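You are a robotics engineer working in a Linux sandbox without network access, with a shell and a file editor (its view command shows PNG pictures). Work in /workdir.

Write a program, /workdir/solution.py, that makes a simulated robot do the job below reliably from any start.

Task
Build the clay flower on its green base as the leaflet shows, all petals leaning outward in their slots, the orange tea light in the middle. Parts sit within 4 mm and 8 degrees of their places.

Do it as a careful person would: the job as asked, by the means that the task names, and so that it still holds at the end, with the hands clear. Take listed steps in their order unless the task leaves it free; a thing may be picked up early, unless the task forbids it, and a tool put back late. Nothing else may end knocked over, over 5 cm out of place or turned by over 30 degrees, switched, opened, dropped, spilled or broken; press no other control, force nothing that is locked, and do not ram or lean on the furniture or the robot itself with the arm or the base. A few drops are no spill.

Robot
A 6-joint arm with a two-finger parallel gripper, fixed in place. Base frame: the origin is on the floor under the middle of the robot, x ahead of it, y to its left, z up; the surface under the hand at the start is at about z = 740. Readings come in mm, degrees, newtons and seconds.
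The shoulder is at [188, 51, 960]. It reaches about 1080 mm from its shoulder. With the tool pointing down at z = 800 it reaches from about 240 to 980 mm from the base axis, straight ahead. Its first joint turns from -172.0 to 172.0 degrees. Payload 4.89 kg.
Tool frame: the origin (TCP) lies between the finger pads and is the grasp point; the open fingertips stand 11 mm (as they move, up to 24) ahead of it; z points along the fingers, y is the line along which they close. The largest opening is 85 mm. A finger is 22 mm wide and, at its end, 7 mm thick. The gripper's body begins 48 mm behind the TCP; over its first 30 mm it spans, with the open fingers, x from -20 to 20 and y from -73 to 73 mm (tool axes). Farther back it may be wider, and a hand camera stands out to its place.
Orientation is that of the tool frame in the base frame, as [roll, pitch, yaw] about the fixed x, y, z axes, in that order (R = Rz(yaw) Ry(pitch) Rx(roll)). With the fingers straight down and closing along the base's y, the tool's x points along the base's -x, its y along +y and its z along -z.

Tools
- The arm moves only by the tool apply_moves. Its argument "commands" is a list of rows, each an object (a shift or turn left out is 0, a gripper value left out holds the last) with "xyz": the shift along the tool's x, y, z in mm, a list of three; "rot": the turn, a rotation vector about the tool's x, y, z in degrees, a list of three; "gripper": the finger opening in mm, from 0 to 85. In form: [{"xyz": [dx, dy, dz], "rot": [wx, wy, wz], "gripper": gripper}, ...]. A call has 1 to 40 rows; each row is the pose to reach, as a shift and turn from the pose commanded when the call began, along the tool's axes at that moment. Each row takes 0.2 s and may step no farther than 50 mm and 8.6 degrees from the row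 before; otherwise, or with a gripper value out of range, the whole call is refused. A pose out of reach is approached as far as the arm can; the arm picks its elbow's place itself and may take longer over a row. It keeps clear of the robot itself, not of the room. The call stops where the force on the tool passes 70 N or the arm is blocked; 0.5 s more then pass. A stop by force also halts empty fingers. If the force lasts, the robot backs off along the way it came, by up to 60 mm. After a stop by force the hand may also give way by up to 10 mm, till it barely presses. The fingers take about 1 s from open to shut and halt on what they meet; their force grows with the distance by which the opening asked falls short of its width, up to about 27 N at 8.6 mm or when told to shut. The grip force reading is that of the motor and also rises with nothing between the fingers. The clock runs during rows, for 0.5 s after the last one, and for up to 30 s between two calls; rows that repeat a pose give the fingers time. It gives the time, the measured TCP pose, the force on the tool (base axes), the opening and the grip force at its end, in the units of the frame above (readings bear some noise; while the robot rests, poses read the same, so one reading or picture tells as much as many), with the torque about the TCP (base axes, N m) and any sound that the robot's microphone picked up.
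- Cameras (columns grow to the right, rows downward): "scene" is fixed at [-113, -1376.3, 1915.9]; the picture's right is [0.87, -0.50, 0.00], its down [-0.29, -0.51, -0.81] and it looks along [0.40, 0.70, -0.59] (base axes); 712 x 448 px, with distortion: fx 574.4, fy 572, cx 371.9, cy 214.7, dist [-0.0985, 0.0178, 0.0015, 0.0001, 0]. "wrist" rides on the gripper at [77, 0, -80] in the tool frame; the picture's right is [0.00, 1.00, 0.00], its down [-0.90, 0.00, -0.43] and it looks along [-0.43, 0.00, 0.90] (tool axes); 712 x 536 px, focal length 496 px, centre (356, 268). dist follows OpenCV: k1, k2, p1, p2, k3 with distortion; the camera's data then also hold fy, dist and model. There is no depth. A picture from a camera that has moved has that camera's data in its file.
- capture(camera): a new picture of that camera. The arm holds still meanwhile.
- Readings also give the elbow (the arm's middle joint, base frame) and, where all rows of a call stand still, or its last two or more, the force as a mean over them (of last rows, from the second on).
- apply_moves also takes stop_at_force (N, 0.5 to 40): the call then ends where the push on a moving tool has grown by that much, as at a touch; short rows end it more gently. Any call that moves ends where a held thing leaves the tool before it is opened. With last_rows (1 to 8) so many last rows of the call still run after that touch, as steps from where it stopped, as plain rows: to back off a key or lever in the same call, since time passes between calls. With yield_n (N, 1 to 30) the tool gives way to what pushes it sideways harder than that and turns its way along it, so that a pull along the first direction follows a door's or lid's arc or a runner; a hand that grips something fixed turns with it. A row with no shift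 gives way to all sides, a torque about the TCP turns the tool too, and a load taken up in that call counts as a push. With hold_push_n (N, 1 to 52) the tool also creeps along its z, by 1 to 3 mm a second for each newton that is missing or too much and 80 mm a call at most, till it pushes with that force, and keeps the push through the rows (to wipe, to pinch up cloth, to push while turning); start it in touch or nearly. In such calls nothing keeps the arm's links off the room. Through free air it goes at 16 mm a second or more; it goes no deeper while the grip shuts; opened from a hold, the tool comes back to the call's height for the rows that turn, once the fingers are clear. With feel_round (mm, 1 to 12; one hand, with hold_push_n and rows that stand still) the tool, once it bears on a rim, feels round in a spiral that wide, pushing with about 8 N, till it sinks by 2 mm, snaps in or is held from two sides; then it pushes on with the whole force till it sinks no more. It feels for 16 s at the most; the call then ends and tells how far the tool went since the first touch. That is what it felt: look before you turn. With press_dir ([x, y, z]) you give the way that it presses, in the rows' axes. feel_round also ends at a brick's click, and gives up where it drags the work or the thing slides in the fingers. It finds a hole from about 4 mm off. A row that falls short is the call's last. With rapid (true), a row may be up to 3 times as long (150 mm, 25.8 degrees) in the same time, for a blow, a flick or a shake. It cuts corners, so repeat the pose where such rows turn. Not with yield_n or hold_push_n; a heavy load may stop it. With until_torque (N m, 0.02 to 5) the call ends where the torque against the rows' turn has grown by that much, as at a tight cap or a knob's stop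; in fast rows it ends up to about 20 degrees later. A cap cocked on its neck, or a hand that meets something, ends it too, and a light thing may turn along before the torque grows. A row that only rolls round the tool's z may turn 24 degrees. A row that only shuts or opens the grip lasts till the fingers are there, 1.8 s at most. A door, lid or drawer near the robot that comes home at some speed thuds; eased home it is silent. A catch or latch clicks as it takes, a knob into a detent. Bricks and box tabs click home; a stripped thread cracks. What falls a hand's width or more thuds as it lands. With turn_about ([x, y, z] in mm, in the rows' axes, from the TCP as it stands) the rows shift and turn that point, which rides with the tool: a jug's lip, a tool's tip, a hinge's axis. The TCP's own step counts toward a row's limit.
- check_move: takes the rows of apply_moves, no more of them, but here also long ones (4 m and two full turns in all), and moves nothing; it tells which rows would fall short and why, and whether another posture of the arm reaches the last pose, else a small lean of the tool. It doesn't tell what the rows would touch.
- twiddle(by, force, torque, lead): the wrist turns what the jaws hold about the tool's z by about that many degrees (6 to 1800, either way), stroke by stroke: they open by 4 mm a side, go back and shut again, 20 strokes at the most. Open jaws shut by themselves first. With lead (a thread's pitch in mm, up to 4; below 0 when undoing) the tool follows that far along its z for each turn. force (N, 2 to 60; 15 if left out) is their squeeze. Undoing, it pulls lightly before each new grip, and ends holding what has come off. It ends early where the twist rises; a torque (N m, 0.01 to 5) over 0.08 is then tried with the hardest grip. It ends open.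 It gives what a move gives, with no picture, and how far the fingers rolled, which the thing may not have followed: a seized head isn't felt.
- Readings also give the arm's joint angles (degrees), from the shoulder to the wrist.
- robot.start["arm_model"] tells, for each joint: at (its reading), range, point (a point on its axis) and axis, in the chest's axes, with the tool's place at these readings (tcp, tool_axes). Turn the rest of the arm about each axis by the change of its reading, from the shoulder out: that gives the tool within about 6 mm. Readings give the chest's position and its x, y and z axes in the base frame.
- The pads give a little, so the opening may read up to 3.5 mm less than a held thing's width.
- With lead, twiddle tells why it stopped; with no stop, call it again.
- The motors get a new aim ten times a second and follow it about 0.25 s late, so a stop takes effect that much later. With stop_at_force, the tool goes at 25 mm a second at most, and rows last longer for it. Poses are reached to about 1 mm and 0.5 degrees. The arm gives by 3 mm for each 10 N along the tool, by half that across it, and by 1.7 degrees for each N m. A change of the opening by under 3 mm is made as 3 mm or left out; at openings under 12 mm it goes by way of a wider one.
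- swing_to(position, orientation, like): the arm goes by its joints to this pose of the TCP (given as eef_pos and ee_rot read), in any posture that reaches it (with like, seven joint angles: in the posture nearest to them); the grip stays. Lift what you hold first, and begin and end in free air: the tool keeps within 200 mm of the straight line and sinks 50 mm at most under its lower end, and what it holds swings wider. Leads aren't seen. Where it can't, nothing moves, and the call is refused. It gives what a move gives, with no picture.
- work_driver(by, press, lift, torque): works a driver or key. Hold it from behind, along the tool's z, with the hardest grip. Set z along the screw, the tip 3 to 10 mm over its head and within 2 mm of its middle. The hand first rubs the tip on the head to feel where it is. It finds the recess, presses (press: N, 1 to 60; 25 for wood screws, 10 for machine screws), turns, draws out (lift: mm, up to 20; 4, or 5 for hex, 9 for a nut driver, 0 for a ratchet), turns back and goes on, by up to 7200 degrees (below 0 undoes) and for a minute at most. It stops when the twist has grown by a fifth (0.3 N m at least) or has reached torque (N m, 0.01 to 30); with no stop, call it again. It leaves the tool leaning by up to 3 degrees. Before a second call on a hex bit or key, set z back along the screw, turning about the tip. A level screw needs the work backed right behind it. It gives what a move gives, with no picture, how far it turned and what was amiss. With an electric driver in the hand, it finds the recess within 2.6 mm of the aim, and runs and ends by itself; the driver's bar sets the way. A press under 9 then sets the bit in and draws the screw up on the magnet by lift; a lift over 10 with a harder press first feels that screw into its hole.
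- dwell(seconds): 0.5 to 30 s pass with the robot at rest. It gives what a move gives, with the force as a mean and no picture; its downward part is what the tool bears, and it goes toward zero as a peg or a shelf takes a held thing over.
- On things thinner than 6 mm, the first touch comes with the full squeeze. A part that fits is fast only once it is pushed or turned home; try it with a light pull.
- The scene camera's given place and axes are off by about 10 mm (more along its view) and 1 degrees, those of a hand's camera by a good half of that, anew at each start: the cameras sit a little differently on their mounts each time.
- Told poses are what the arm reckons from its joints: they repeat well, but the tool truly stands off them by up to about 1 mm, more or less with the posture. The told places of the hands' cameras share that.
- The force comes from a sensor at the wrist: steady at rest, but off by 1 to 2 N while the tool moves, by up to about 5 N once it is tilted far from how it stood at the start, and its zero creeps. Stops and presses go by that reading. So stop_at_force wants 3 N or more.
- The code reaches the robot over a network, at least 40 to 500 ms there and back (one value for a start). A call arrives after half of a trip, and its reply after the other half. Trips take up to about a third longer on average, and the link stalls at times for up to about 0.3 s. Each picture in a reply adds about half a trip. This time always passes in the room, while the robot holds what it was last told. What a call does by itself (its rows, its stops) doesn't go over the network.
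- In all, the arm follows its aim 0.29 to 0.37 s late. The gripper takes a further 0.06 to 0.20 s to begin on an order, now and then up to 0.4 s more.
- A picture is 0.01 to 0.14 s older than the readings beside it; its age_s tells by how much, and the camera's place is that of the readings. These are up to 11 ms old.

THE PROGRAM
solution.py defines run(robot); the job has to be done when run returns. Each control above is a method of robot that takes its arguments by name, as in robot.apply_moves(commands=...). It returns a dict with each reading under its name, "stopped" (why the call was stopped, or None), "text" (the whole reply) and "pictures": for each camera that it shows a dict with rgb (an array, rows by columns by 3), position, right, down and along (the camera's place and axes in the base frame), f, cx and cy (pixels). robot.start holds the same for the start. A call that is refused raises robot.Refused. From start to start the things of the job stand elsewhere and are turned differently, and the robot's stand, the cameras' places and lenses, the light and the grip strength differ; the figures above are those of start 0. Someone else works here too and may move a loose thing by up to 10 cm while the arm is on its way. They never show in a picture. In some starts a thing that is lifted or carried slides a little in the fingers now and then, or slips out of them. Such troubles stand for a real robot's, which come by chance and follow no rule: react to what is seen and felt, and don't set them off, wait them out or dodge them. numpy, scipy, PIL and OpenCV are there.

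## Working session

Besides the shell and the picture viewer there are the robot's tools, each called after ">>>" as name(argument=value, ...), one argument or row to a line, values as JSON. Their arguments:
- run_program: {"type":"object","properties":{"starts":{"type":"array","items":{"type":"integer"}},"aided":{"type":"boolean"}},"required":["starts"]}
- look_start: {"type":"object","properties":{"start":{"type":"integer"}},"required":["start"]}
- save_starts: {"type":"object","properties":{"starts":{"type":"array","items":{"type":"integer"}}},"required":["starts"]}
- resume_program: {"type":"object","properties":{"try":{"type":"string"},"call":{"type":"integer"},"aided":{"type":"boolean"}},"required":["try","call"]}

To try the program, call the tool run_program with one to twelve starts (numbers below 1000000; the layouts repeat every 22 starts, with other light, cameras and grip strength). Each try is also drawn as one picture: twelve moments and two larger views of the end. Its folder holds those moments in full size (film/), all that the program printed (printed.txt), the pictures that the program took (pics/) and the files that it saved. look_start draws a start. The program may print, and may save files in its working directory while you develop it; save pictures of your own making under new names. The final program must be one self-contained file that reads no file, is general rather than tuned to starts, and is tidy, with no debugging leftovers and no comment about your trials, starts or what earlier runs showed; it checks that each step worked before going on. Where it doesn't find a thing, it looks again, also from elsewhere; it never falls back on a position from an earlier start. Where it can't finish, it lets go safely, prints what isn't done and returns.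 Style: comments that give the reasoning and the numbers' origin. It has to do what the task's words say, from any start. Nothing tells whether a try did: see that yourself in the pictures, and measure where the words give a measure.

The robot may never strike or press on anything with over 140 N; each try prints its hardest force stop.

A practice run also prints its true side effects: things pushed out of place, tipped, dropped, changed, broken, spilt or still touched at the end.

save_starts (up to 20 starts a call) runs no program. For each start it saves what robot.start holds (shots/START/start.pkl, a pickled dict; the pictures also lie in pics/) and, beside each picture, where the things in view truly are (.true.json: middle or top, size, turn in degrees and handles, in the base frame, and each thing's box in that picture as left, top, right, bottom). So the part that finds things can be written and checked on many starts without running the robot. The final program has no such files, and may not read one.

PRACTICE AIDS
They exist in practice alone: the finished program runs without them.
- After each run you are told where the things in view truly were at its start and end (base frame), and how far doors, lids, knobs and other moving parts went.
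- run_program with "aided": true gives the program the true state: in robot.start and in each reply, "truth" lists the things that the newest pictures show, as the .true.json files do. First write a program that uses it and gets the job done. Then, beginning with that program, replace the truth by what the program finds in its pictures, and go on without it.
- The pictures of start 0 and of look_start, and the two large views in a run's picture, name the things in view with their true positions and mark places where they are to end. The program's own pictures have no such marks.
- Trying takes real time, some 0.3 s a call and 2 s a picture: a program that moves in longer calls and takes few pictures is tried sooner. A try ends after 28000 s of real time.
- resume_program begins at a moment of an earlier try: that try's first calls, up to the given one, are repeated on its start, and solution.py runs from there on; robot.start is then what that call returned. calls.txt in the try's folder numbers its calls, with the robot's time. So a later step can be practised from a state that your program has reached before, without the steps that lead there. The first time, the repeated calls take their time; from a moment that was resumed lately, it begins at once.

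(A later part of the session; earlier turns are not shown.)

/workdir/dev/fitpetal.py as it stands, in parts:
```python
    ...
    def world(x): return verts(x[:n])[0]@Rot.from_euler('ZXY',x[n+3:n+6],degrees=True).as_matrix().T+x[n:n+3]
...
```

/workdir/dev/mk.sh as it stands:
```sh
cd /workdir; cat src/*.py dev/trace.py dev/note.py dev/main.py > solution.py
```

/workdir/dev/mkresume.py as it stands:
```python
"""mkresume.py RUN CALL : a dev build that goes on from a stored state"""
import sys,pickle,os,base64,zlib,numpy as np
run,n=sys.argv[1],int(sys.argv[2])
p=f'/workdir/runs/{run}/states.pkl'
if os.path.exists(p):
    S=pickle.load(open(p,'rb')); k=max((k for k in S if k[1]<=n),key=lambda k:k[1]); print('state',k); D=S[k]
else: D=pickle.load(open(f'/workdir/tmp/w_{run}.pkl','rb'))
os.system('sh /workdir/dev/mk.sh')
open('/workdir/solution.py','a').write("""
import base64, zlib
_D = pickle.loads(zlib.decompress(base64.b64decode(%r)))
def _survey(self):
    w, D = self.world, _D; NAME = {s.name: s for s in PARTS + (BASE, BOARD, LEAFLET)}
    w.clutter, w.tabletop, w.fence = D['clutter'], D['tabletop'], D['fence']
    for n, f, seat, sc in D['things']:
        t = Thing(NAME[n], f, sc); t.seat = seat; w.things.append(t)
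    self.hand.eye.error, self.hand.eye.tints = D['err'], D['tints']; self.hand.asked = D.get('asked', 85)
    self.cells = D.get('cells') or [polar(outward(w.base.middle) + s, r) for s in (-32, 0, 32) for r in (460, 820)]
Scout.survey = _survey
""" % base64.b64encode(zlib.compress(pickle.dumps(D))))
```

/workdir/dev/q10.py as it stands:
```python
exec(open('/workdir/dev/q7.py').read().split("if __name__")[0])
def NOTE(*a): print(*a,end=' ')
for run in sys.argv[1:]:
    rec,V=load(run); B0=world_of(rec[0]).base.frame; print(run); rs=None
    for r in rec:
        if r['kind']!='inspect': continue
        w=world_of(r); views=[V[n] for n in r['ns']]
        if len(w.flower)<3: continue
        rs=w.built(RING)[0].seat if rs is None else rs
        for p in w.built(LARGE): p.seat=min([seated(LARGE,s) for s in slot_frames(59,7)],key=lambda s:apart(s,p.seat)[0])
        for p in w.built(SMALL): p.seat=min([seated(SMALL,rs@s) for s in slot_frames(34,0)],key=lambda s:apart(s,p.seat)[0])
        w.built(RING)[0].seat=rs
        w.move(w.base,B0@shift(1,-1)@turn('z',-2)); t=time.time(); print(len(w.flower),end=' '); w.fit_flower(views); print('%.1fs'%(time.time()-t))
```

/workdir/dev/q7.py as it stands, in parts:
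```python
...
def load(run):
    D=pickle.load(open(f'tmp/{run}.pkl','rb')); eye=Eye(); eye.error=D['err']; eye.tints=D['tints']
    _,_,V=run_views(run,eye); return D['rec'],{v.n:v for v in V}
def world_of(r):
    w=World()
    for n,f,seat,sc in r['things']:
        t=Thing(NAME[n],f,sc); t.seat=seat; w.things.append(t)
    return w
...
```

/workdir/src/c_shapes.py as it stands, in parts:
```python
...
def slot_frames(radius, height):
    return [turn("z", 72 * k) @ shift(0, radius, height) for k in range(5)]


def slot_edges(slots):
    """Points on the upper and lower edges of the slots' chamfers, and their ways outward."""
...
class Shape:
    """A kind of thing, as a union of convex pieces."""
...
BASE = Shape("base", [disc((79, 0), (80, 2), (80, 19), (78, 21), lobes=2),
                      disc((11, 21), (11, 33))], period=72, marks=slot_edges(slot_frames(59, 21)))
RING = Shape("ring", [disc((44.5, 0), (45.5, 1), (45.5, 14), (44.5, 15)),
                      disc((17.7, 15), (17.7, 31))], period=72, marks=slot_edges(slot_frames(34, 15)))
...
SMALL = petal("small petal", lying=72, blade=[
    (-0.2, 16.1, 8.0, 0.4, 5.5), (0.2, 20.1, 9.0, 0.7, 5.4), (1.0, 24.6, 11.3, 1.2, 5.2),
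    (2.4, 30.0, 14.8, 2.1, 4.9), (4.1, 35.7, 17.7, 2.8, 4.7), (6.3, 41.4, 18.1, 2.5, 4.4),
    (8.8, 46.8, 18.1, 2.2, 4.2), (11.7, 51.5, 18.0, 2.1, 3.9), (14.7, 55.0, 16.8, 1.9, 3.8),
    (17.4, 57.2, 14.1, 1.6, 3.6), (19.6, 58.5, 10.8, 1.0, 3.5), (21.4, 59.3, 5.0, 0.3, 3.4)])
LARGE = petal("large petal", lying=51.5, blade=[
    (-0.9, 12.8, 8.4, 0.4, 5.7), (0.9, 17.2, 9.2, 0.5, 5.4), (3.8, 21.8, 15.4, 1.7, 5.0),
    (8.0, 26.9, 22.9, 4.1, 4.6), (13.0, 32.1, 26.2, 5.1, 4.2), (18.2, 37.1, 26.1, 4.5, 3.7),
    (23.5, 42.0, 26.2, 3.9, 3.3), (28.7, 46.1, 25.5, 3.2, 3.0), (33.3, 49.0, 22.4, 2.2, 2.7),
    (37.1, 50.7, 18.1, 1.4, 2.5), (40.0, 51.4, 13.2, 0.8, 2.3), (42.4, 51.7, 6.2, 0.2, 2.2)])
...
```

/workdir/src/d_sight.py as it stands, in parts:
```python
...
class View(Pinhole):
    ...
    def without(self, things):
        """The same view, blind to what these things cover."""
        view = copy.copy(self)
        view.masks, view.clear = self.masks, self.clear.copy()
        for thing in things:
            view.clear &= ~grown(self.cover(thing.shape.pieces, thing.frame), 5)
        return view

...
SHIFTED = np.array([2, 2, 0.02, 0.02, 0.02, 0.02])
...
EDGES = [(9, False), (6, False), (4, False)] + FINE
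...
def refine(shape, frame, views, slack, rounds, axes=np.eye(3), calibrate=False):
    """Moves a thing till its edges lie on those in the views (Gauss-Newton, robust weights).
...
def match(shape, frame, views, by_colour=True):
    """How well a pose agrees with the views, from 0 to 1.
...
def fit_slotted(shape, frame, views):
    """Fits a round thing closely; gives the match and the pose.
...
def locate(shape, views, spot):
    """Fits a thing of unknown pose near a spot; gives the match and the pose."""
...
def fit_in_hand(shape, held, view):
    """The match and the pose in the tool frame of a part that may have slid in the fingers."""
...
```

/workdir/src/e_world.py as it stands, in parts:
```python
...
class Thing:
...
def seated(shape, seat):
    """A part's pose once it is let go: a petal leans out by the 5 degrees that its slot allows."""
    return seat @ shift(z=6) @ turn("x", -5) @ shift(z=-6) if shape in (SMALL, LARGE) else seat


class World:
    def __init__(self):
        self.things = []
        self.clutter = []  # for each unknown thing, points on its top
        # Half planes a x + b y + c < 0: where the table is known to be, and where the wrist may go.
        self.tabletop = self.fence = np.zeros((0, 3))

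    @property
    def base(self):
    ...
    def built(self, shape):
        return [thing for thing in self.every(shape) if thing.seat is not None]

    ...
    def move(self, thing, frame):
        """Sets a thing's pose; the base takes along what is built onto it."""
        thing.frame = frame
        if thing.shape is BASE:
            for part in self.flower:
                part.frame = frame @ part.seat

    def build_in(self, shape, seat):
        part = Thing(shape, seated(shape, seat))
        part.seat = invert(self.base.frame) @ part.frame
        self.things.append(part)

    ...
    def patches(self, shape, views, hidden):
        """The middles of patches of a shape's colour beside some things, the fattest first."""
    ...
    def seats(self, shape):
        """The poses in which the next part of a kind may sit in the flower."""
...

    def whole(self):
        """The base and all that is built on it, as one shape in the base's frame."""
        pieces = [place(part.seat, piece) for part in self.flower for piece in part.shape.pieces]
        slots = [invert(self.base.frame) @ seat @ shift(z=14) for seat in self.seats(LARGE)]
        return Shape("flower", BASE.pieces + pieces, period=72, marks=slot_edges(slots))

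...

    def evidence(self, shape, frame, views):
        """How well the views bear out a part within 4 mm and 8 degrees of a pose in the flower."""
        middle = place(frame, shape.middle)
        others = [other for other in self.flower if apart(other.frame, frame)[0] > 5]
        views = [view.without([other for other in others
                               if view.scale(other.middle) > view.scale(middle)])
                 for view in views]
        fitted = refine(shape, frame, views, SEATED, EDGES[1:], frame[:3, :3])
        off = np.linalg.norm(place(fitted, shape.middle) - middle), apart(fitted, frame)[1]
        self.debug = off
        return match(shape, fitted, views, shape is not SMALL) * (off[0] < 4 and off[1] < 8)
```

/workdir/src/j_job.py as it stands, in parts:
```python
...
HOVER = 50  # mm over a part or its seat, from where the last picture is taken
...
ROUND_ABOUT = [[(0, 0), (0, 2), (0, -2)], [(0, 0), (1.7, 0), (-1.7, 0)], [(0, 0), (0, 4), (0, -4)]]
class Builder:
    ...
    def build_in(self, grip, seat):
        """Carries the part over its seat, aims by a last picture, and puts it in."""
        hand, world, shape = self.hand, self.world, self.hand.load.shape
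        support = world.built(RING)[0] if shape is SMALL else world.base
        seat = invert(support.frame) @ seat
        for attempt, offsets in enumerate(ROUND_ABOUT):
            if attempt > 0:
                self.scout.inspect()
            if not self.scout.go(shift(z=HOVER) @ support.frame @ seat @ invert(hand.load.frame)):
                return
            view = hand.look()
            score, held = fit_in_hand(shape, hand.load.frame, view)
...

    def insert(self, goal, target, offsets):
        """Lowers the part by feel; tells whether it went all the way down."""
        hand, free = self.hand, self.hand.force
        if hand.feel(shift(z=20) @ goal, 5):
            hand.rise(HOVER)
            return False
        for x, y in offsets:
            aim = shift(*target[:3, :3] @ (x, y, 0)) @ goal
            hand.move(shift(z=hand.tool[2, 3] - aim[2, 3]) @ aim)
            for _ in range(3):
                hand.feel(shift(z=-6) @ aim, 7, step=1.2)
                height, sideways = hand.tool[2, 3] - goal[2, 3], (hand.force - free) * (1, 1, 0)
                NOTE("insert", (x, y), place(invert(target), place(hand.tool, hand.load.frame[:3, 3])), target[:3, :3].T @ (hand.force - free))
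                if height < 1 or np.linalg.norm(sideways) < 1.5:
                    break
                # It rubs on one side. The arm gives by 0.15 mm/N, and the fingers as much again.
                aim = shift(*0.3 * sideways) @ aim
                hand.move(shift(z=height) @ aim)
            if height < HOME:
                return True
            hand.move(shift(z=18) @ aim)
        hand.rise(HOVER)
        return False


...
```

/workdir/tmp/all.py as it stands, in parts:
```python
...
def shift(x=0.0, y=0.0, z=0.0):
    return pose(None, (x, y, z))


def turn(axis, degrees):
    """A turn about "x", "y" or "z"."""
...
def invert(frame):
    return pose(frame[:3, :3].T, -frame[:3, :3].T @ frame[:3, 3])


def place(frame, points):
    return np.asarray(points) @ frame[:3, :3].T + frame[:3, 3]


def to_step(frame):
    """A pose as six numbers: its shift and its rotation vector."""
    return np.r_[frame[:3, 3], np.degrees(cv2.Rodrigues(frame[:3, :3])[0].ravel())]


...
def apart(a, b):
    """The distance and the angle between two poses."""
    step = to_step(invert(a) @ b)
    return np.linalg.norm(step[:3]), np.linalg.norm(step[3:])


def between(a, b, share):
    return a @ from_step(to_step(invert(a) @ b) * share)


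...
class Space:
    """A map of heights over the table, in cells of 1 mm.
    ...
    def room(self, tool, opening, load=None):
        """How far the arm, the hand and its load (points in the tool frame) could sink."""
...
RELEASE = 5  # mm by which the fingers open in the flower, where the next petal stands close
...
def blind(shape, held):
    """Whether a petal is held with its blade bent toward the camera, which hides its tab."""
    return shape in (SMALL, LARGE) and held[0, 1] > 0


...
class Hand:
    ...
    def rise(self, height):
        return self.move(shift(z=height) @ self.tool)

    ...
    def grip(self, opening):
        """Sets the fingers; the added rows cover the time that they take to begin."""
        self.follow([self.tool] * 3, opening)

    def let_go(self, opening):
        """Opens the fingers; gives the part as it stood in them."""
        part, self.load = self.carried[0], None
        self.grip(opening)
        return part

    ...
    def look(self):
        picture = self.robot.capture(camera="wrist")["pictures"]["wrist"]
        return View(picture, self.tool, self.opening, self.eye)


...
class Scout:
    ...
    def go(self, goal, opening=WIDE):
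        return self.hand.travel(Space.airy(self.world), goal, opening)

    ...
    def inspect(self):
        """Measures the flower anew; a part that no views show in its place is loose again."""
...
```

View /workdir/start0/pics/000_scene.png

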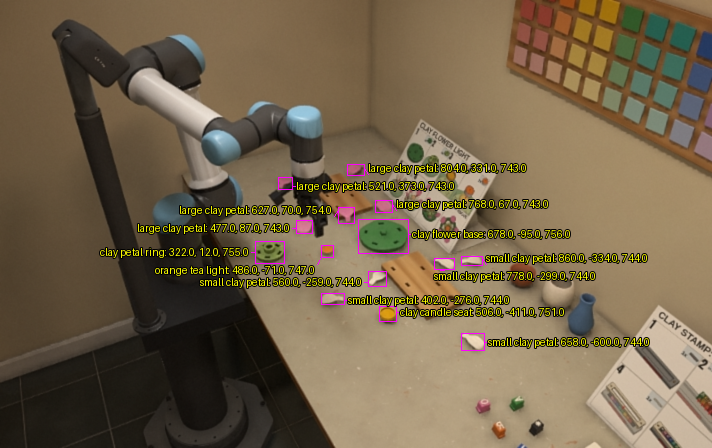

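```bash
cd /workdir && cat > dev/q11.py <<'EOF'
import pickle,sys,numpy as np
for run in sys.argv[1:]:
    start,log=pickle.load(open(f'/workdir/runs/{run}/log.pkl','rb')); last={}
    print(run)
    for n,(name,kw,r) in enumerate([(0,0,start)]+log):
        for t in r.get('truth') or []:
            if t['name'] in('clay flower base','clay petal ring'):
                k=(t['centre'],t['yaw'],t['tilt'])
                if last.get(t['name'])!=k and (t['name']!='clay petal ring' or 770<t['centre'][2]<780): print('  ',n,t['name'],k)
                last[t['name']]=k
EOF
python3 dev/q11.py 019_start16 019_start19 018_start6 018_start3 018_start4 018_start5; python3 dev/q10.py 019_start16 019_start19 018_start6
```

```text
019_start16
   0 clay flower base ([343.0, 578.0, 756.0], 43.0, 0)
   70 clay petal ring ([344.0, 577.0, 776.0], -101.0, 0)
   174 clay petal ring ([343.0, 577.0, 776.0], -100.0, 0)
   177 clay petal ring ([344.0, 577.0, 777.0], -99.0, 0)
   178 clay petal ring ([344.0, 577.0, 776.0], -99.0, 0)
   201 clay petal ring ([344.0, 577.0, 776.0], -98.0, 0)
   247 clay petal ring ([344.0, 577.0, 776.0], -97.0, 0)
   306 clay petal ring ([344.0, 577.0, 777.0], -97.0, 0)
   307 clay petal ring ([344.0, 577.0, 776.0], -97.0, 0)
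   309 clay petal ring ([344.0, 577.0, 777.0], -97.0, 0)
   310 clay flower base ([342.0, 577.0, 756.0], 44.0, 0)
   310 clay petal ring ([343.0, 576.0, 776.0], -97.0, 0)
   315 clay petal ring ([343.0, 576.0, 777.0], -97.0, 1)
   318 clay petal ring ([343.0, 577.0, 778.0], -97.0, 1)
   319 clay petal ring ([343.0, 576.0, 777.0], -96.0, 0)
   320 clay petal ring ([343.0, 576.0, 776.0], -96.0, 0)
   384 clay petal ring ([343.0, 576.0, 776.0], -97.0, 0)
   446 clay flower base ([342.0, 576.0, 756.0], 44.0, 0)
   446 clay petal ring ([343.0, 575.0, 776.0], -97.0, 0)
   454 clay flower base ([341.0, 575.0, 756.0], 44.0, 0)
   454 clay petal ring ([342.0, 573.0, 776.0], -97.0, 0)
019_start19
   0 clay flower base ([580.0, -148.0, 756.0], -101.0, 0)
   71 clay petal ring ([579.0, -148.0, 776.0], 116.0, 0)
   175 clay petal ring ([579.0, -148.0, 776.0], 114.0, 0)
   245 clay petal ring ([579.0, -147.0, 776.0], 113.0, 0)
   290 clay petal ring ([579.0, -147.0, 776.0], 112.0, 0)
   317 clay flower base ([580.0, -149.0, 756.0], -101.0, 0)
   317 clay petal ring ([579.0, -148.0, 776.0], 112.0, 0)
   318 clay flower base ([580.0, -149.0, 756.0], -102.0, 0)
   318 clay petal ring ([578.0, -149.0, 776.0], 111.0, 0)
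   374 clay petal ring ([579.0, -149.0, 776.0], 111.0, 0)
   402 clay petal ring ([578.0, -148.0, 776.0], 111.0, 0)
018_start6
   0 clay flower base ([414.0, 507.0, 756.0], -139.0, 0)
   65 clay petal ring ([413.0, 508.0, 777.0], 149.0, 0)
   66 clay petal ring ([413.0, 508.0, 776.0], 149.0, 0)
   90 clay petal ring ([412.0, 508.0, 776.0], 149.0, 0)
   143 clay petal ring ([413.0, 508.0, 776.0], 149.0, 0)
   193 clay petal ring ([413.0, 508.0, 776.0], 148.0, 0)
018_start3
   0 clay flower base ([482.0, 581.0, 756.0], -130.0, 0)
   71 clay petal ring ([481.0, 583.0, 777.0], 158.0, 0)
   72 clay petal ring ([481.0, 583.0, 776.0], 158.0, 0)
   97 clay petal ring ([480.0, 582.0, 776.0], 158.0, 0)
   181 clay petal ring ([481.0, 583.0, 776.0], 158.0, 0)
   208 clay petal ring ([481.0, 582.0, 776.0], 158.0, 0)
018_start4
   0 clay flower base ([358.0, 613.0, 756.0], -45.0, 0)
   69 clay petal ring ([357.0, 612.0, 776.0], 171.0, 0)
   148 clay petal ring ([357.0, 611.0, 776.0], 170.0, 0)
   201 clay petal ring ([357.0, 611.0, 776.0], 171.0, 0)
   228 clay petal ring ([357.0, 611.0, 776.0], 170.0, 0)
   465 clay petal ring ([357.0, 611.0, 776.0], 171.0, 0)
018_start5
   0 clay flower base ([355.0, 626.0, 756.0], -46.0, 0)
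   70 clay petal ring ([354.0, 625.0, 776.0], 98.0, 0)
   152 clay petal ring ([354.0, 625.0, 776.0], 99.0, 0)
   205 clay petal ring ([354.0, 625.0, 776.0], 98.0, 0)
019_start16
3 base [-0.99  1.67  2.03] 0.78 ring [  0.11   0.2  107.87] 0.84 0.5s
4 base [-0.93  1.25  2.  ] 0.81 ring [  0.26   0.27 107.87] 0.85 0.5s
5 base [-0.85  1.62  2.05] 0.77 ring [  0.32  -0.17 110.15] 0.83 0.6s
6 base [-0.85  1.52  2.06] 0.69 ring [  0.29  -0.24 110.42] 0.83 0.6s
7 base [-1.06  1.44  4.8 ] 0.66 ring [  0.79  -0.17 107.69] 0.82 0.6s
8 base [-1.02  0.95  2.55] 0.66 0.6s
8 base [-0.9   0.47  2.73] 0.52 base [ -0.89   0.46 -69.25] 0.54 base [ -0.89   0.46 -69.25] 0.54 base [ -0.89   0.46 -69.25] 0.54 base [ -0.89   0.46 -69.25] 0.54 14.1s
8 base [-0.81  0.39  5.15] 0.64 0.5s
8 base [-0.49 -1.86  2.97] 0.52 base [-0.49 -1.86  2.96] 0.52 base [-0.49 -1.86  2.96] 0.52 base [-0.49 -1.86  2.96] 0.52 base [-0.49 -1.86  2.96] 0.52 13.4s
8 base [-0.62 -2.54  2.74] 0.56 0.5s
8 base [-0.79 -2.54  2.83] 0.57 0.6s
8 base [-0.81 -2.22  2.8 ] 0.66 0.6s
019_start19
3 base [-1.11  0.78  1.97] 0.85 ring [ 0.68 -0.2  36.12] 0.86 0.5s
4 base [-0.88  0.91  1.87] 0.87 ring [ 0.62 -0.19 36.27] 0.86 0.5s
5 base [-0.95  0.93  1.93] 0.81 ring [ 0.48 -0.27 34.54] 0.86 0.6s
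6 base [-0.87  0.75  1.94] 0.79 ring [ 0.43  0.06 34.97] 0.88 0.6s
7 base [-1.12  0.92  1.94] 0.73 ring [ 0.46  0.04 32.85] 0.87 0.6s
8 base [-0.91  0.78  1.93] 0.71 0.6s
9 base [-0.65 -0.6   0.56] 0.73 0.6s
10 base [-0.58 -0.77  0.82] 0.72 0.7s
11 base [-0.37 -0.71  0.63] 0.74 0.7s
12 base [-0.83 -0.45  0.51] 0.76 0.8s
018_start6
3 base [-1.09  1.19  1.88] 0.76 ring [ -0.12  -0.01 -35.95] 0.81 0.4s
4 base [-1.29  0.94  1.98] 0.77 ring [  0.1    0.12 -36.21] 0.81 0.5s
5 base [-0.99  1.12  2.08] 0.73 ring [  0.72  -0.47 -36.63] 0.82 0.6s
6 base [-1.13  1.07  1.99] 0.74 ring [  0.4   -0.3  -36.69] 0.82 0.6s
7 base [-1.07  1.14  1.97] 0.71 ring [  0.45  -0.26 -37.13] 0.83 0.7s
8 base [-1.09  1.06  1.9 ] 0.74 0.6s
9 base [-1.21  1.05  2.26] 0.73 0.7s
10 base [-1.07  1.34  2.04] 0.77 0.7s
11 base [-1.18  1.23  2.08] 0.76 0.8s
12 base [-1.2   1.32  2.01] 0.77 0.8s
12 base [-1.17  1.31  2.01] 0.66 0.8s
13 base [-0.97  1.41  2.01] 0.78 0.9s
```

```bash
cd /workdir && rm -rf src_019 && cp -r src src_019 && python3 - <<'EOF'
import re
p='src/e_world.py'; s=open(p).read()
a=s.index('    def whole(self):'); b=s.index('    def evidence(self')
s=s[:a]+'''    def joined(self, parts):
        """The base and some parts on it, as one shape in the base's frame."""
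        pieces = [place(part.seat, piece) for part in parts for piece in part.shape.pieces]
        slots = [invert(self.base.frame) @ seat @ shift(z=14) for seat in self.seats(LARGE)]
        return Shape("flower", BASE.pieces + pieces, period=72, marks=slot_edges(slots))

    def outer(self, frame, views):
        """The base with its large petals, and views blind to the ring and all that it bears.

        The ring has 4 degrees of play on its peg, so it would mislead a fit of the base.
        """
        inner = [Thing(part.shape, frame @ part.seat) for part in self.flower
                 if part.shape is not LARGE]
        return self.joined(self.built(LARGE)), [view.without(inner) for view in views]

    def flower_guesses(self, views):
        """Where the flower was, and then where green patches say that it may be now."""
        old, whole = self.base.frame, self.joined(self.flower)
        yield old
        for spot in self.patches(BASE, views, [])[:4]:
            found = locate(BASE, views, spot)[1]
            # Of the turns that look alike, the least is the likeliest.
            yield max((found @ turn("z", angle) for angle in range(0, 360, 4)), key=lambda turned:
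                      match(whole, turned, views, False) - apart(turned, old)[1] / 4000)

    def fit_flower(self, views):
        """Fits the flower and the ring in it anew; tells whether the views show them."""
        for guess in self.flower_guesses(views):
            outer, masked = self.outer(guess, views)
            score, frame = fit_slotted(outer, guess, masked)
            NOTE("base", to_step(invert(self.base.frame) @ frame)[[0, 1, 5]], "%.2f" % score)
            if score > 0.55:  # 0.3 by chance, 0.7 and more if right
                break
        else:
            return False
        if self.built(RING) and self.seats(SMALL):
            ring, *others = (Thing(part.shape, frame @ part.seat) for part in self.flower)
            score, fitted = fit_slotted(RING, ring.frame, [view.without(others) for view in views])
            NOTE("ring", to_step(invert(ring.frame) @ fitted)[[0, 1, 5]], "%.2f" % score)
            if score > 0.7:
                self.play = invert(frame) @ fitted @ invert(ring.frame) @ frame
        # A fit errs by up to 1 mm, so the surer first measure stands while they agree.
        self.move(self.base, frame if max(apart(frame, self.base.frame)) > 1.2 else self.base.frame)
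        return True

'''+s[b:]
s=s.replace('''        self.tabletop = self.fence = np.zeros((0, 3))
''','''        self.tabletop = self.fence = np.zeros((0, 3))
        self.play = np.eye(4)  # how the ring is off its place, in the base's frame
''')
open(p,'w').write(s)
p='src/j_job.py'; s=open(p).read()
a=s.index('        support = world.built(RING)[0] if'); b=s.index('    def insert(self')
s=s[:a]+'''        seat = invert(world.base.frame) @ seat
        for attempt, offsets in enumerate(ROUND_ABOUT):
            if attempt > 0:
                self.scout.inspect()
            # Aiming halfway between a slot of the ring and its right place turns the ring back.
            aim = between(np.eye(4), world.play, 0.5 * (shape is SMALL)) @ seat
            if not self.scout.go(shift(z=HOVER) @ world.base.frame @ aim @ invert(hand.load.frame)):
                return
            view = hand.look()
            score, held = fit_in_hand(shape, hand.load.frame, view)
            NOTE("held", shape, held, hand.load.frame, hand, view, score)
            if score < 0.4:
                return
            hand.load.frame = held
            whole, views = world.joined(world.flower), [view.without(hand.carried)]
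            base = refine(whole, world.base.frame, views, SHIFTED, EDGES[1:])
            score = match(whole, base, views, False)
            NOTE("there", "%.2f" % score, to_step(invert(world.base.frame) @ base)[[0, 1, 5]], "blind" * int(blind(shape, held)))
            if score < 0.4 and attempt == 0:
                continue  # the flower seems to have been moved
            # The arm errs by up to 1 mm, and so does the camera with it.
            target = (base if score > 0.6 and not blind(shape, held) else world.base.frame) @ aim
            goal = target @ invert(held)
            if Space(world, 1).room(goal, hand.opening + RELEASE) < -2.5:
                return  # it has slid so far that the hand would meet the flower
            if self.insert(goal, target, offsets):
                hand.let_go(max(grip.width, hand.opening) + RELEASE)
                world.build_in(shape, world.base.frame @ seat)
                hand.rise(HOVER + 10)
                return

'''+s[b:]
open(p,'w').write(s)
EOF
cat > dev/q10.py <<'EOF'
exec(open('/workdir/dev/q7.py').read().split("if __name__")[0])
def NOTE(*a): print(*a,end=' ')
D={'near':shift(1,-1)@turn('z',-2),'far':shift(45,-30)@turn('z',-25)}[sys.argv[1]]
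for run in sys.argv[2:]:
    rec,V=load(run); B0=world_of(rec[0]).base.frame; print(run); rs=None
    for r in rec:
        if r['kind']!='inspect': continue
        w=world_of(r); views=[V[n] for n in r['ns']]
        if w.built(RING):
            rs=min([shift(z=21)@turn('z',a) for a in range(36,360,72)],key=lambda s:apart(s,w.built(RING)[0].seat)[1]) if rs is None else rs
            w.built(RING)[0].seat=rs
        for p in w.built(LARGE): p.seat=min([seated(LARGE,s) for s in slot_frames(59,7)],key=lambda s:apart(s,p.seat)[0])
        for p in w.built(SMALL): p.seat=min([seated(SMALL,rs@s) for s in slot_frames(34,0)],key=lambda s:apart(s,p.seat)[0])
        w.move(w.base,B0@D); t=time.time(); print(len(w.flower),end=' '); ok=w.fit_flower(views); print(ok,'->',to_step(invert(B0)@w.base.frame)[[0,1,5]],'%.1fs'%(time.time()-t),
          'ev',np.array([w.evidence(p.shape,p.frame,views) for p in w.flower if p.shape is not RING] or [1]).min().round(2))
EOF
python3 dev/q10.py near 019_start16 019_start19 018_start6 018_start3
```

```text
019_start16
1 base [-0.94  1.47  2.01] 0.80 ring [ 0.42 -0.08 -0.15] 0.87 True -> [0.11 0.5  0.01] 0.6s ev 1
2 base [-1.03  1.37  2.02] 0.83 ring [ 0.23 -0.19 -0.07] 0.85 True -> [0.02 0.41 0.02] 0.5s ev 0.8
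3 base [-0.99  1.67  2.03] 0.80 ring [ 0.16 -0.17 -0.13] 0.84 True -> [0.07 0.7  0.03] 0.5s ev 0.82
4 base [-0.93  1.25  1.99] 0.83 ring [ 0.18 -0.33 -0.12] 0.85 True -> [ 0.11  0.29 -0.01] 0.4s ev 0.81
5 base [-0.85  1.62  2.03] 0.82 ring [-0.27 -0.24  2.19] 0.83 True -> [0.21 0.65 0.03] 0.4s ev 0.8
6 base [-0.85  1.53  2.04] 0.80 ring [-0.33 -0.2   2.46] 0.83 True -> [0.2  0.56 0.04] 0.4s ev 0.81
7 base [-1.08  1.56  1.95] 0.79 ring [-0.53 -0.7   2.48] 0.82 True -> [-0.02  0.6  -0.05] 0.4s ev 0.79
8 base [-1.03  0.96  2.51] 0.82 True -> [ 0.   -0.    0.51] 0.3s ev 0.44
8 base [-0.98  0.31  2.22] 0.65 True -> [ 0.03 -0.66  0.22] 0.3s ev 0.38
8 base [-0.78  0.5   2.62] 0.81 True -> [ 0.23 -0.47  0.62] 0.3s ev 0.73
8 base [-0.56 -1.97  2.59] 0.65 True -> [ 0.37 -2.95  0.59] 0.3s ev 0.31
8 base [-0.64 -2.51  2.67] 0.64 True -> [ 0.27 -3.49  0.67] 0.2s ev 0.17
8 base [ 0.67 -1.33  2.3 ] 0.61 True -> [ 1.62 -2.35  0.3 ] 0.3s ev 0.27
8 base [-0.82 -2.19  2.76] 0.82 True -> [ 0.1  -3.16  0.76] 0.3s ev 0.77
019_start19
1 base [-1.18  0.76  1.97] 0.87 ring [ 0.41 -0.58  0.17] 0.87 True -> [-0.16 -0.2  -0.03] 0.5s ev 1
2 base [-1.02  0.9   1.97] 0.87 ring [ 0.31 -0.46  0.16] 0.85 True -> [ 0.01 -0.07 -0.03] 0.5s ev 0.89
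3 base [-1.11  0.78  1.96] 0.86 ring [ 0.43 -0.56  0.13] 0.86 True -> [-0.08 -0.18 -0.04] 0.6s ev 0.89
4 base [-0.88  0.92  1.82] 0.88 ring [ 0.39 -0.53  0.32] 0.86 True -> [ 0.15 -0.05 -0.18] 0.5s ev 0.78
5 base [-0.97  0.95  1.98] 0.85 ring [ 0.23 -0.52 -1.49] 0.86 True -> [ 0.06 -0.01 -0.02] 0.5s ev 0.79
6 base [-0.87  0.76  1.98] 0.86 ring [ 0.39 -0.22 -1.06] 0.88 True -> [ 0.15 -0.21 -0.02] 0.4s ev 0.8
7 base [-1.13  0.93  1.95] 0.85 ring [ 0.44 -0.19 -3.02] 0.88 True -> [-0.1  -0.04 -0.05] 0.4s ev 0.76
8 base [-0.92  0.79  1.95] 0.87 True -> [ 0.11 -0.18 -0.05] 0.2s ev 0.72
9 base [-0.66 -0.58  0.54] 0.88 True -> [ 1. -1. -2.] 0.3s ev 0.78
10 base [-0.61 -0.75  0.86] 0.85 True -> [ 1. -1. -2.] 0.4s ev 0.81
11 base [-0.49 -0.7   0.41] 0.84 True -> [ 1. -1. -2.] 0.5s ev 0.77
12 base [-0.85 -0.46  0.51] 0.83 True -> [ 1. -1. -2.] 0.5s ev 0.8
018_start6
1 base [-1.09  1.06  2.06] 0.78 ring [-0.16  0.44 -0.27] 0.83 True -> [-0.05  0.1   0.06] 0.5s ev 1
2 base [-1.28  0.99  2.05] 0.77 ring [-0.29 -0.06 -0.11] 0.81 True -> [-0.24  0.03  0.05] 0.5s ev 0.78
3 base [-1.07  1.17  1.91] 0.77 ring [-0.12 -0.07  0.02] 0.81 True -> [-0.03  0.21 -0.09] 0.5s ev 0.77
4 base [-1.3   0.95  1.91] 0.78 ring [ 0.03  0.15 -0.13] 0.81 True -> [-0.26 -0.   -0.09] 0.5s ev 0.78
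5 base [-1.    1.13  2.11] 0.76 ring [ 0.86  0.04 -0.67] 0.82 True -> [0.04 0.16 0.11] 0.4s ev 0.75
6 base [-1.09  1.05  2.1 ] 0.76 ring [ 0.46 -0.01 -0.8 ] 0.82 True -> [-0.05  0.09  0.1 ] 0.4s ev 0.77
7 base [-1.07  1.15  2.06] 0.76 ring [ 0.52  0.05 -1.22] 0.83 True -> [-0.03  0.19  0.06] 0.4s ev 0.75
8 base [-1.08  1.08  2.04] 0.80 True -> [-0.05  0.11  0.04] 0.3s ev 0.75
9 base [-1.14  1.01  2.33] 0.77 True -> [-0.11  0.05  0.33] 0.3s ev 0.73
10 base [-1.02  1.33  2.08] 0.81 True -> [0.02 0.37 0.08] 0.3s ev 0.76
11 base [-1.09  1.16  2.1 ] 0.80 True -> [-0.05  0.2   0.1 ] 0.4s ev 0.76
12 base [-1.08  1.28  2.05] 0.79 True -> [-0.04  0.32  0.05] 0.5s ev 0.75
12 base [-1.17  1.35  2.07] 0.67 True -> [-0.12  0.39  0.07] 0.5s ev 0.33
13 base [-0.96  1.41  2.02] 0.79 True -> [0.09 0.44 0.02] 0.5s ev 0.76
018_start3
1 base [-1.04  1.06  2.01] 0.88 ring [0.49 0.22 0.25] 0.86 True -> [-0.    0.1   0.01] 0.5s ev 1
2 base [-1.23  0.98  2.02] 0.87 ring [-0.17  0.22  0.23] 0.85 True -> [-0.19  0.02  0.02] 0.5s ev 0.8
2 base [-0.98  1.2   2.02] 0.90 ring [-0.41  0.29  0.19] 0.87 True -> [0.07 0.23 0.02] 0.5s ev 0.88
3 base [-1.06  1.02  2.04] 0.89 ring [-0.37  0.25  0.19] 0.86 True -> [-0.02  0.06  0.04] 0.5s ev 0.84
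4 base [-0.88  1.08  2.02] 0.90 ring [0.5  0.22 0.14] 0.86 True -> [0.15 0.11 0.02] 0.5s ev 0.84
5 base [-0.89  0.99  2.05] 0.89 ring [ 0.3  -0.26  0.05] 0.86 True -> [0.15 0.02 0.05] 0.4s ev 0.84
6 base [-0.9   1.02  2.01] 0.84 ring [ 0.11 -0.87 -0.34] 0.81 True -> [0.14 0.05 0.01] 0.3s ev 0.77
7 base [-0.99  1.01  2.05] 0.81 ring [ 0.19 -1.08 -1.01] 0.82 True -> [0.04 0.04 0.05] 0.4s ev 0.73
8 base [-0.91  0.89  2.03] 0.88 True -> [ 0.12 -0.08  0.03] 0.2s ev 0.83
9 base [-1.13  1.16  2.04] 0.82 True -> [-0.09  0.19  0.04] 0.3s ev 0.76
10 base [-0.84  1.02  1.91] 0.80 True -> [ 0.2   0.05 -0.09] 0.4s ev 0.76
11 base [-0.81  1.19  1.76] 0.84 True -> [ 0.23  0.21 -0.24] 0.5s ev 0.82
12 base [-0.98  0.85  1.83] 0.81 True -> [ 0.05 -0.12 -0.17] 0.5s ev 0.83
13 base [-0.66  1.12  1.98] 0.81 True -> [ 0.38  0.14 -0.02] 0.5s ev 0.83
```

```bash
cd /workdir && python3 - <<'EOF'
p='src/e_world.py'; s=open(p).read()
s=s.replace('''        # A fit errs by up to 1 mm, so the surer first measure stands while they agree.
        self.move(self.base, frame if max(apart(frame, self.base.frame)) > 1.2 else self.base.frame)
''','''        # Two views err by up to 1 mm, so the surer first measure stands while they agree with it.
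        # At the outer slots a degree makes a millimetre.
        if sum(apart(frame, self.base.frame)) > 1.2:
            self.move(self.base, frame)
''')
open(p,'w').write(s)
EOF
python3 dev/q10.py far 018_start6 018_start4 | cut -c1-200; python3 dev/mkresume.py 019_start19 420
```

```text
018_start6
1 base [-0.15  0.31  1.05] 0.24 base [-53.55   8.24  25.06] 0.78 ring [-0.16  0.44 -0.26] 0.83 True -> [-0.05  0.1   0.06] 2.4s ev 1
2 base [-0.67 -0.73 -2.92] 0.24 base [-53.71   8.1   96.91] 0.80 ring [-0.14  0.25  0.04] 0.81 True -> [-0.25  0.04 71.91] 2.5s ev 0.78
3 base [-0.08 -0.4   0.6 ] 0.24 base [-53.59   8.35  24.9 ] 0.78 ring [-0.11 -0.07  0.03] 0.81 True -> [-0.04  0.22 -0.1 ] 2.6s ev 0.77
4 base [-0.06 -0.65 -2.3 ] 0.25 base [-53.7    8.06  24.9 ] 0.78 ring [ 0.02  0.16 -0.13] 0.81 True -> [-0.26  0.   -0.1 ] 2.8s ev 0.78
5 base [-0.66 -0.18  0.84] 0.26 base [-53.5    8.35  25.11] 0.76 ring [ 0.86  0.03 -0.67] 0.82 True -> [0.04 0.18 0.11] 2.9s ev 0.75
6 base [0.1  0.98 1.67] 0.28 base [-53.55   8.23  25.11] 0.76 ring [ 0.46 -0.01 -0.81] 0.82 True -> [-0.05  0.09  0.11] 2.8s ev 0.77
7 base [ 0.22 -0.35  2.49] 0.27 base [-53.58   8.34  25.07] 0.75 ring [ 0.53  0.05 -1.23] 0.82 True -> [-0.03  0.2   0.07] 3.2s ev 0.75
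8 base [-0.59 -0.47  2.99] 0.28 base [-53.55   8.25  25.04] 0.80 True -> [-0.05  0.11  0.04] 3.2s ev 0.75
9 base [0.07 0.12 2.92] 0.25 base [-53.59   8.18  25.32] 0.77 True -> [-0.11  0.06  0.32] 3.5s ev 0.73
10 base [-0.03 -0.32 -2.96] 0.26 base [-53.6    8.52  25.09] 0.81 True -> [0.02 0.38 0.09] 4.0s ev 0.76
11 base [0.43 0.35 0.4 ] 0.24 base [-53.64   8.39  25.12] 0.80 True -> [-0.06  0.27  0.12] 4.0s ev 0.76
12 base [-0.12 -0.43 -2.68] 0.23 base [-53.63   8.46  25.06] 0.79 True -> [-0.03  0.33  0.06] 4.6s ev 0.75
12 base [ 0.19 -0.63 -1.54] 0.24 base [-53.73   8.48  25.07] 0.68 True -> [-0.12  0.4   0.07] 4.6s ev 0.33
13 base [-0.17 -0.08 -3.16] 0.21 base [-53.11   0.19  19.09] 0.33 base [-53.57   8.63 -46.97] 0.79 True -> [  0.09   0.46 -71.97] 9.1s ev 0.75
018_start4
1 base [-1.07 -0.2   0.02] 0.25 base [-53.28   8.26  24.97] 0.90 ring [ 0.5   0.16 -0.38] 0.87 True -> [ 0.2  -0.   -0.03] 2.6s ev 1
2 base [-1.09  0.73 -2.59] 0.26 base [-53.25   8.23  25.03] 0.90 ring [ 0.56  0.18 -0.48] 0.86 True -> [ 0.21 -0.04  0.03] 2.6s ev 0.8
3 base [-1.39 -0.65 -2.77] 0.26 base [-53.24   8.36  24.95] 0.90 ring [ 0.47  0.14 -0.31] 0.84 True -> [ 0.28  0.08 -0.05] 2.5s ev 0.81
4 base [-1.04  0.47  1.64] 0.26 base [-53.06   8.19  25.02] 0.89 ring [-0.27  0.   -0.66] 0.83 True -> [ 0.38 -0.16  0.02] 2.8s ev 0.84
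5 base [-0.7  -0.19  1.28] 0.27 base [-53.22   8.38  25.  ] 0.90 ring [-0.34 -0.24 -0.71] 0.84 True -> [ 0.31  0.09 -0.  ] 3.0s ev 0.83
6 base [-0.16 -0.33  2.05] 0.25 base [-53.24   8.2   25.01] 0.89 ring [-0.42 -0.17 -0.93] 0.83 True -> [ 0.22 -0.07  0.01] 3.0s ev 0.81
7 base [-0.2  -1.12 -1.49] 0.27 base [-53.16   8.05  24.96] 0.88 ring [-0.73 -0.34 -1.46] 0.83 True -> [ 0.22 -0.24 -0.04] 3.3s ev 0.82
8 base [-0.17  0.13  3.09] 0.27 base [-53.29   8.39  24.97] 0.88 True -> [ 0.25  0.12 -0.03] 3.2s ev 0.82
9 base [-0.56 -0.35 -3.66] 0.27 base [-53.27   8.32  24.97] 0.87 True -> [ 0.24  0.05 -0.03] 3.7s ev 0.82
10 base [ 0.11  0.05 -3.04] 0.26 base [-53.35   8.25  25.07] 0.86 True -> [0.13 0.03 0.07] 4.1s ev 0.81
11 base [-0.18 -0.37  3.2 ] 0.26 base [-53.06   8.22  25.19] 0.84 True -> [ 0.38 -0.12  0.19] 4.3s ev 0.81
12 base [-0.07  0.45 -2.81] 0.27 base [-53.09   8.32  25.11] 0.83 True -> [ 0.4  -0.02  0.11] 4.6s ev 0.83
12 base [-0.    0.14  0.16] 0.27 base [-53.24   8.28  25.01] 0.71 True -> [0.25 0.01 0.01] 4.6s ev 0.3
12 base [ 0.93 -1.13 -2.82] 0.30 base [-53.33   8.38  25.08] 0.73 True -> [0.2  0.13 0.08] 4.5s ev 0.21
13 base [ 0.33 -0.12 -2.74] 0.25 base [-53.21   8.15  25.03] 0.85 True -> [ 0.22 -0.13  0.03] 4.5s ev 0.81
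```

>>> resume_program(
  try="019_start19",
  call=420,
  aided=true,
)

```text
start 19: the program ran to its end; ended at 962 s after 43 calls; force stops 0; side effects: none; picture: runs/020_start19/film.png
truly, at the start (base frame, mm): clay flower base middle [580.0, -148.0, 756.0], turned -101.0 degrees; clay petal ring middle [775.0, -74.0, 755.0], turned 146.0 degrees; clay candle seat middle [412.0, -331.0, 751.0], turned -24.0 degrees; orange tea light middle [661.0, -656.0, 747.0], turned -84.0 degrees; large clay petal middle [1072.0, -150.0, 743.0], turned 113.0 degrees; large clay petal middle [928.0, 52.0, 743.0], turned 172.0 degrees; large clay petal middle [790.0, -234.0, 743.0], turned 129.0 degrees; large clay petal middle [682.0, -293.0, 743.0], turned 87.0 degrees; large clay petal middle [852.0, 35.0, 743.0], turned 4.0 degrees; small clay petal middle [348.0, -459.0, 744.0], turned -28.0 degrees; small clay petal middle [700.0, -412.0, 744.0], turned -114.0 degrees; small clay petal middle [434.0, -556.0, 749.0], turned 2.0 degrees; small clay petal middle [708.0, -558.0, 744.0], turned -17.0 degrees; small clay petal middle [478.0, -484.0, 753.0], turned -98.0 degrees; small petal drying board middle [577.0, -503.0, 750.0], turned -135.0 degrees
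truly, at the end (base frame, mm): clay flower base middle [580.0, -149.0, 756.0], turned -102.0 degrees; clay petal ring middle [578.0, -148.0, 776.0], turned 111.0 degrees; clay candle seat middle [578.0, -148.0, 793.0], turned 1.0 degrees; orange tea light middle [578.0, -148.0, 805.0], turned -54.0 degrees; large clay petal middle [524.0, -89.0, 772.0], turned 42.0 degrees; large clay petal middle [587.0, -228.0, 772.0], turned -174.0 degrees; large clay petal middle [619.0, -79.0, 772.0], turned -30.0 degrees; large clay petal middle [505.0, -182.0, 772.0], turned 114.0 degrees; large clay petal middle [657.0, -165.0, 772.0], turned -102.0 degrees; small clay petal middle [607.0, -183.0, 791.0], turned -141.0 degrees; small clay petal middle [576.0, -103.0, 791.0], turned 3.0 degrees; small clay petal middle [535.0, -136.0, 791.0], turned 75.0 degrees; small clay petal middle [554.0, -186.0, 791.0], turned 147.0 degrees; small clay petal middle [620.0, -132.0, 791.0], turned -69.0 degrees; large petal drying board middle [959.0, -121.0, 750.0], turned -135.0 degrees; flower leaflet middle [947.0, -468.0, 873.0], turned -130.0 degrees
```

```bash
cd /workdir && cat runs/020_start19/dbg.txt | cut -c1-220; cat runs/020_start19/printed.txt
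```

```text
#6 t871 choose ('large petal', [1072.0, -151.0, 743.0], 'tilt', '52', 'score 0.78')
   before [-0.06  0.01  0.01] 0.67
   ALERT drag [25.  0.  0.] [ 0.11 -0.45  3.49] 40.00000000000001
   ALERT dragged [24.51 -0.15  3.19] [-3.5  1.3  3.9]
#13 t889 drag 
#19 t899 choose ('large petal', [1096.0, -151.0, 743.0], 'tilt', '52', 'score 0.86')
   before [0.15 0.29 0.36] 0.89
#26 t921 take True toll 0.0 cost 2.25 lean 40 cam 0.6 width 51.7/51.5 open 62
   held fit: d [-0.04 -0.05 -0.25] rot [-0.28 -0.03 -0.44] edge 0.89>0.90 score 0.89 w 51.5
   there 0.43 [-0.38 -0.76  0.  ] 
   insert (0, 0) [0.03 0.7  0.31] [0.04 0.5  1.1 ]
#36 t949 build_in 13
   base [-0.01 -0.12  0.4 ] 0.84
   parts ca 0.86/1.3/1 te 0.87/1.0/0 sm 0.78/1.9/1 sm 0.77/1.3/1 sm 0.85/1.7/1 sm 0.84/1.3/1 sm 0.93/1.3/0 la 0.88/0.2/0 la 0.84/0.5/0 la 0.87/0.6/0 la 0.88/0.9/1 la 0.86/0.7/1
#43 t961 inspect 
```

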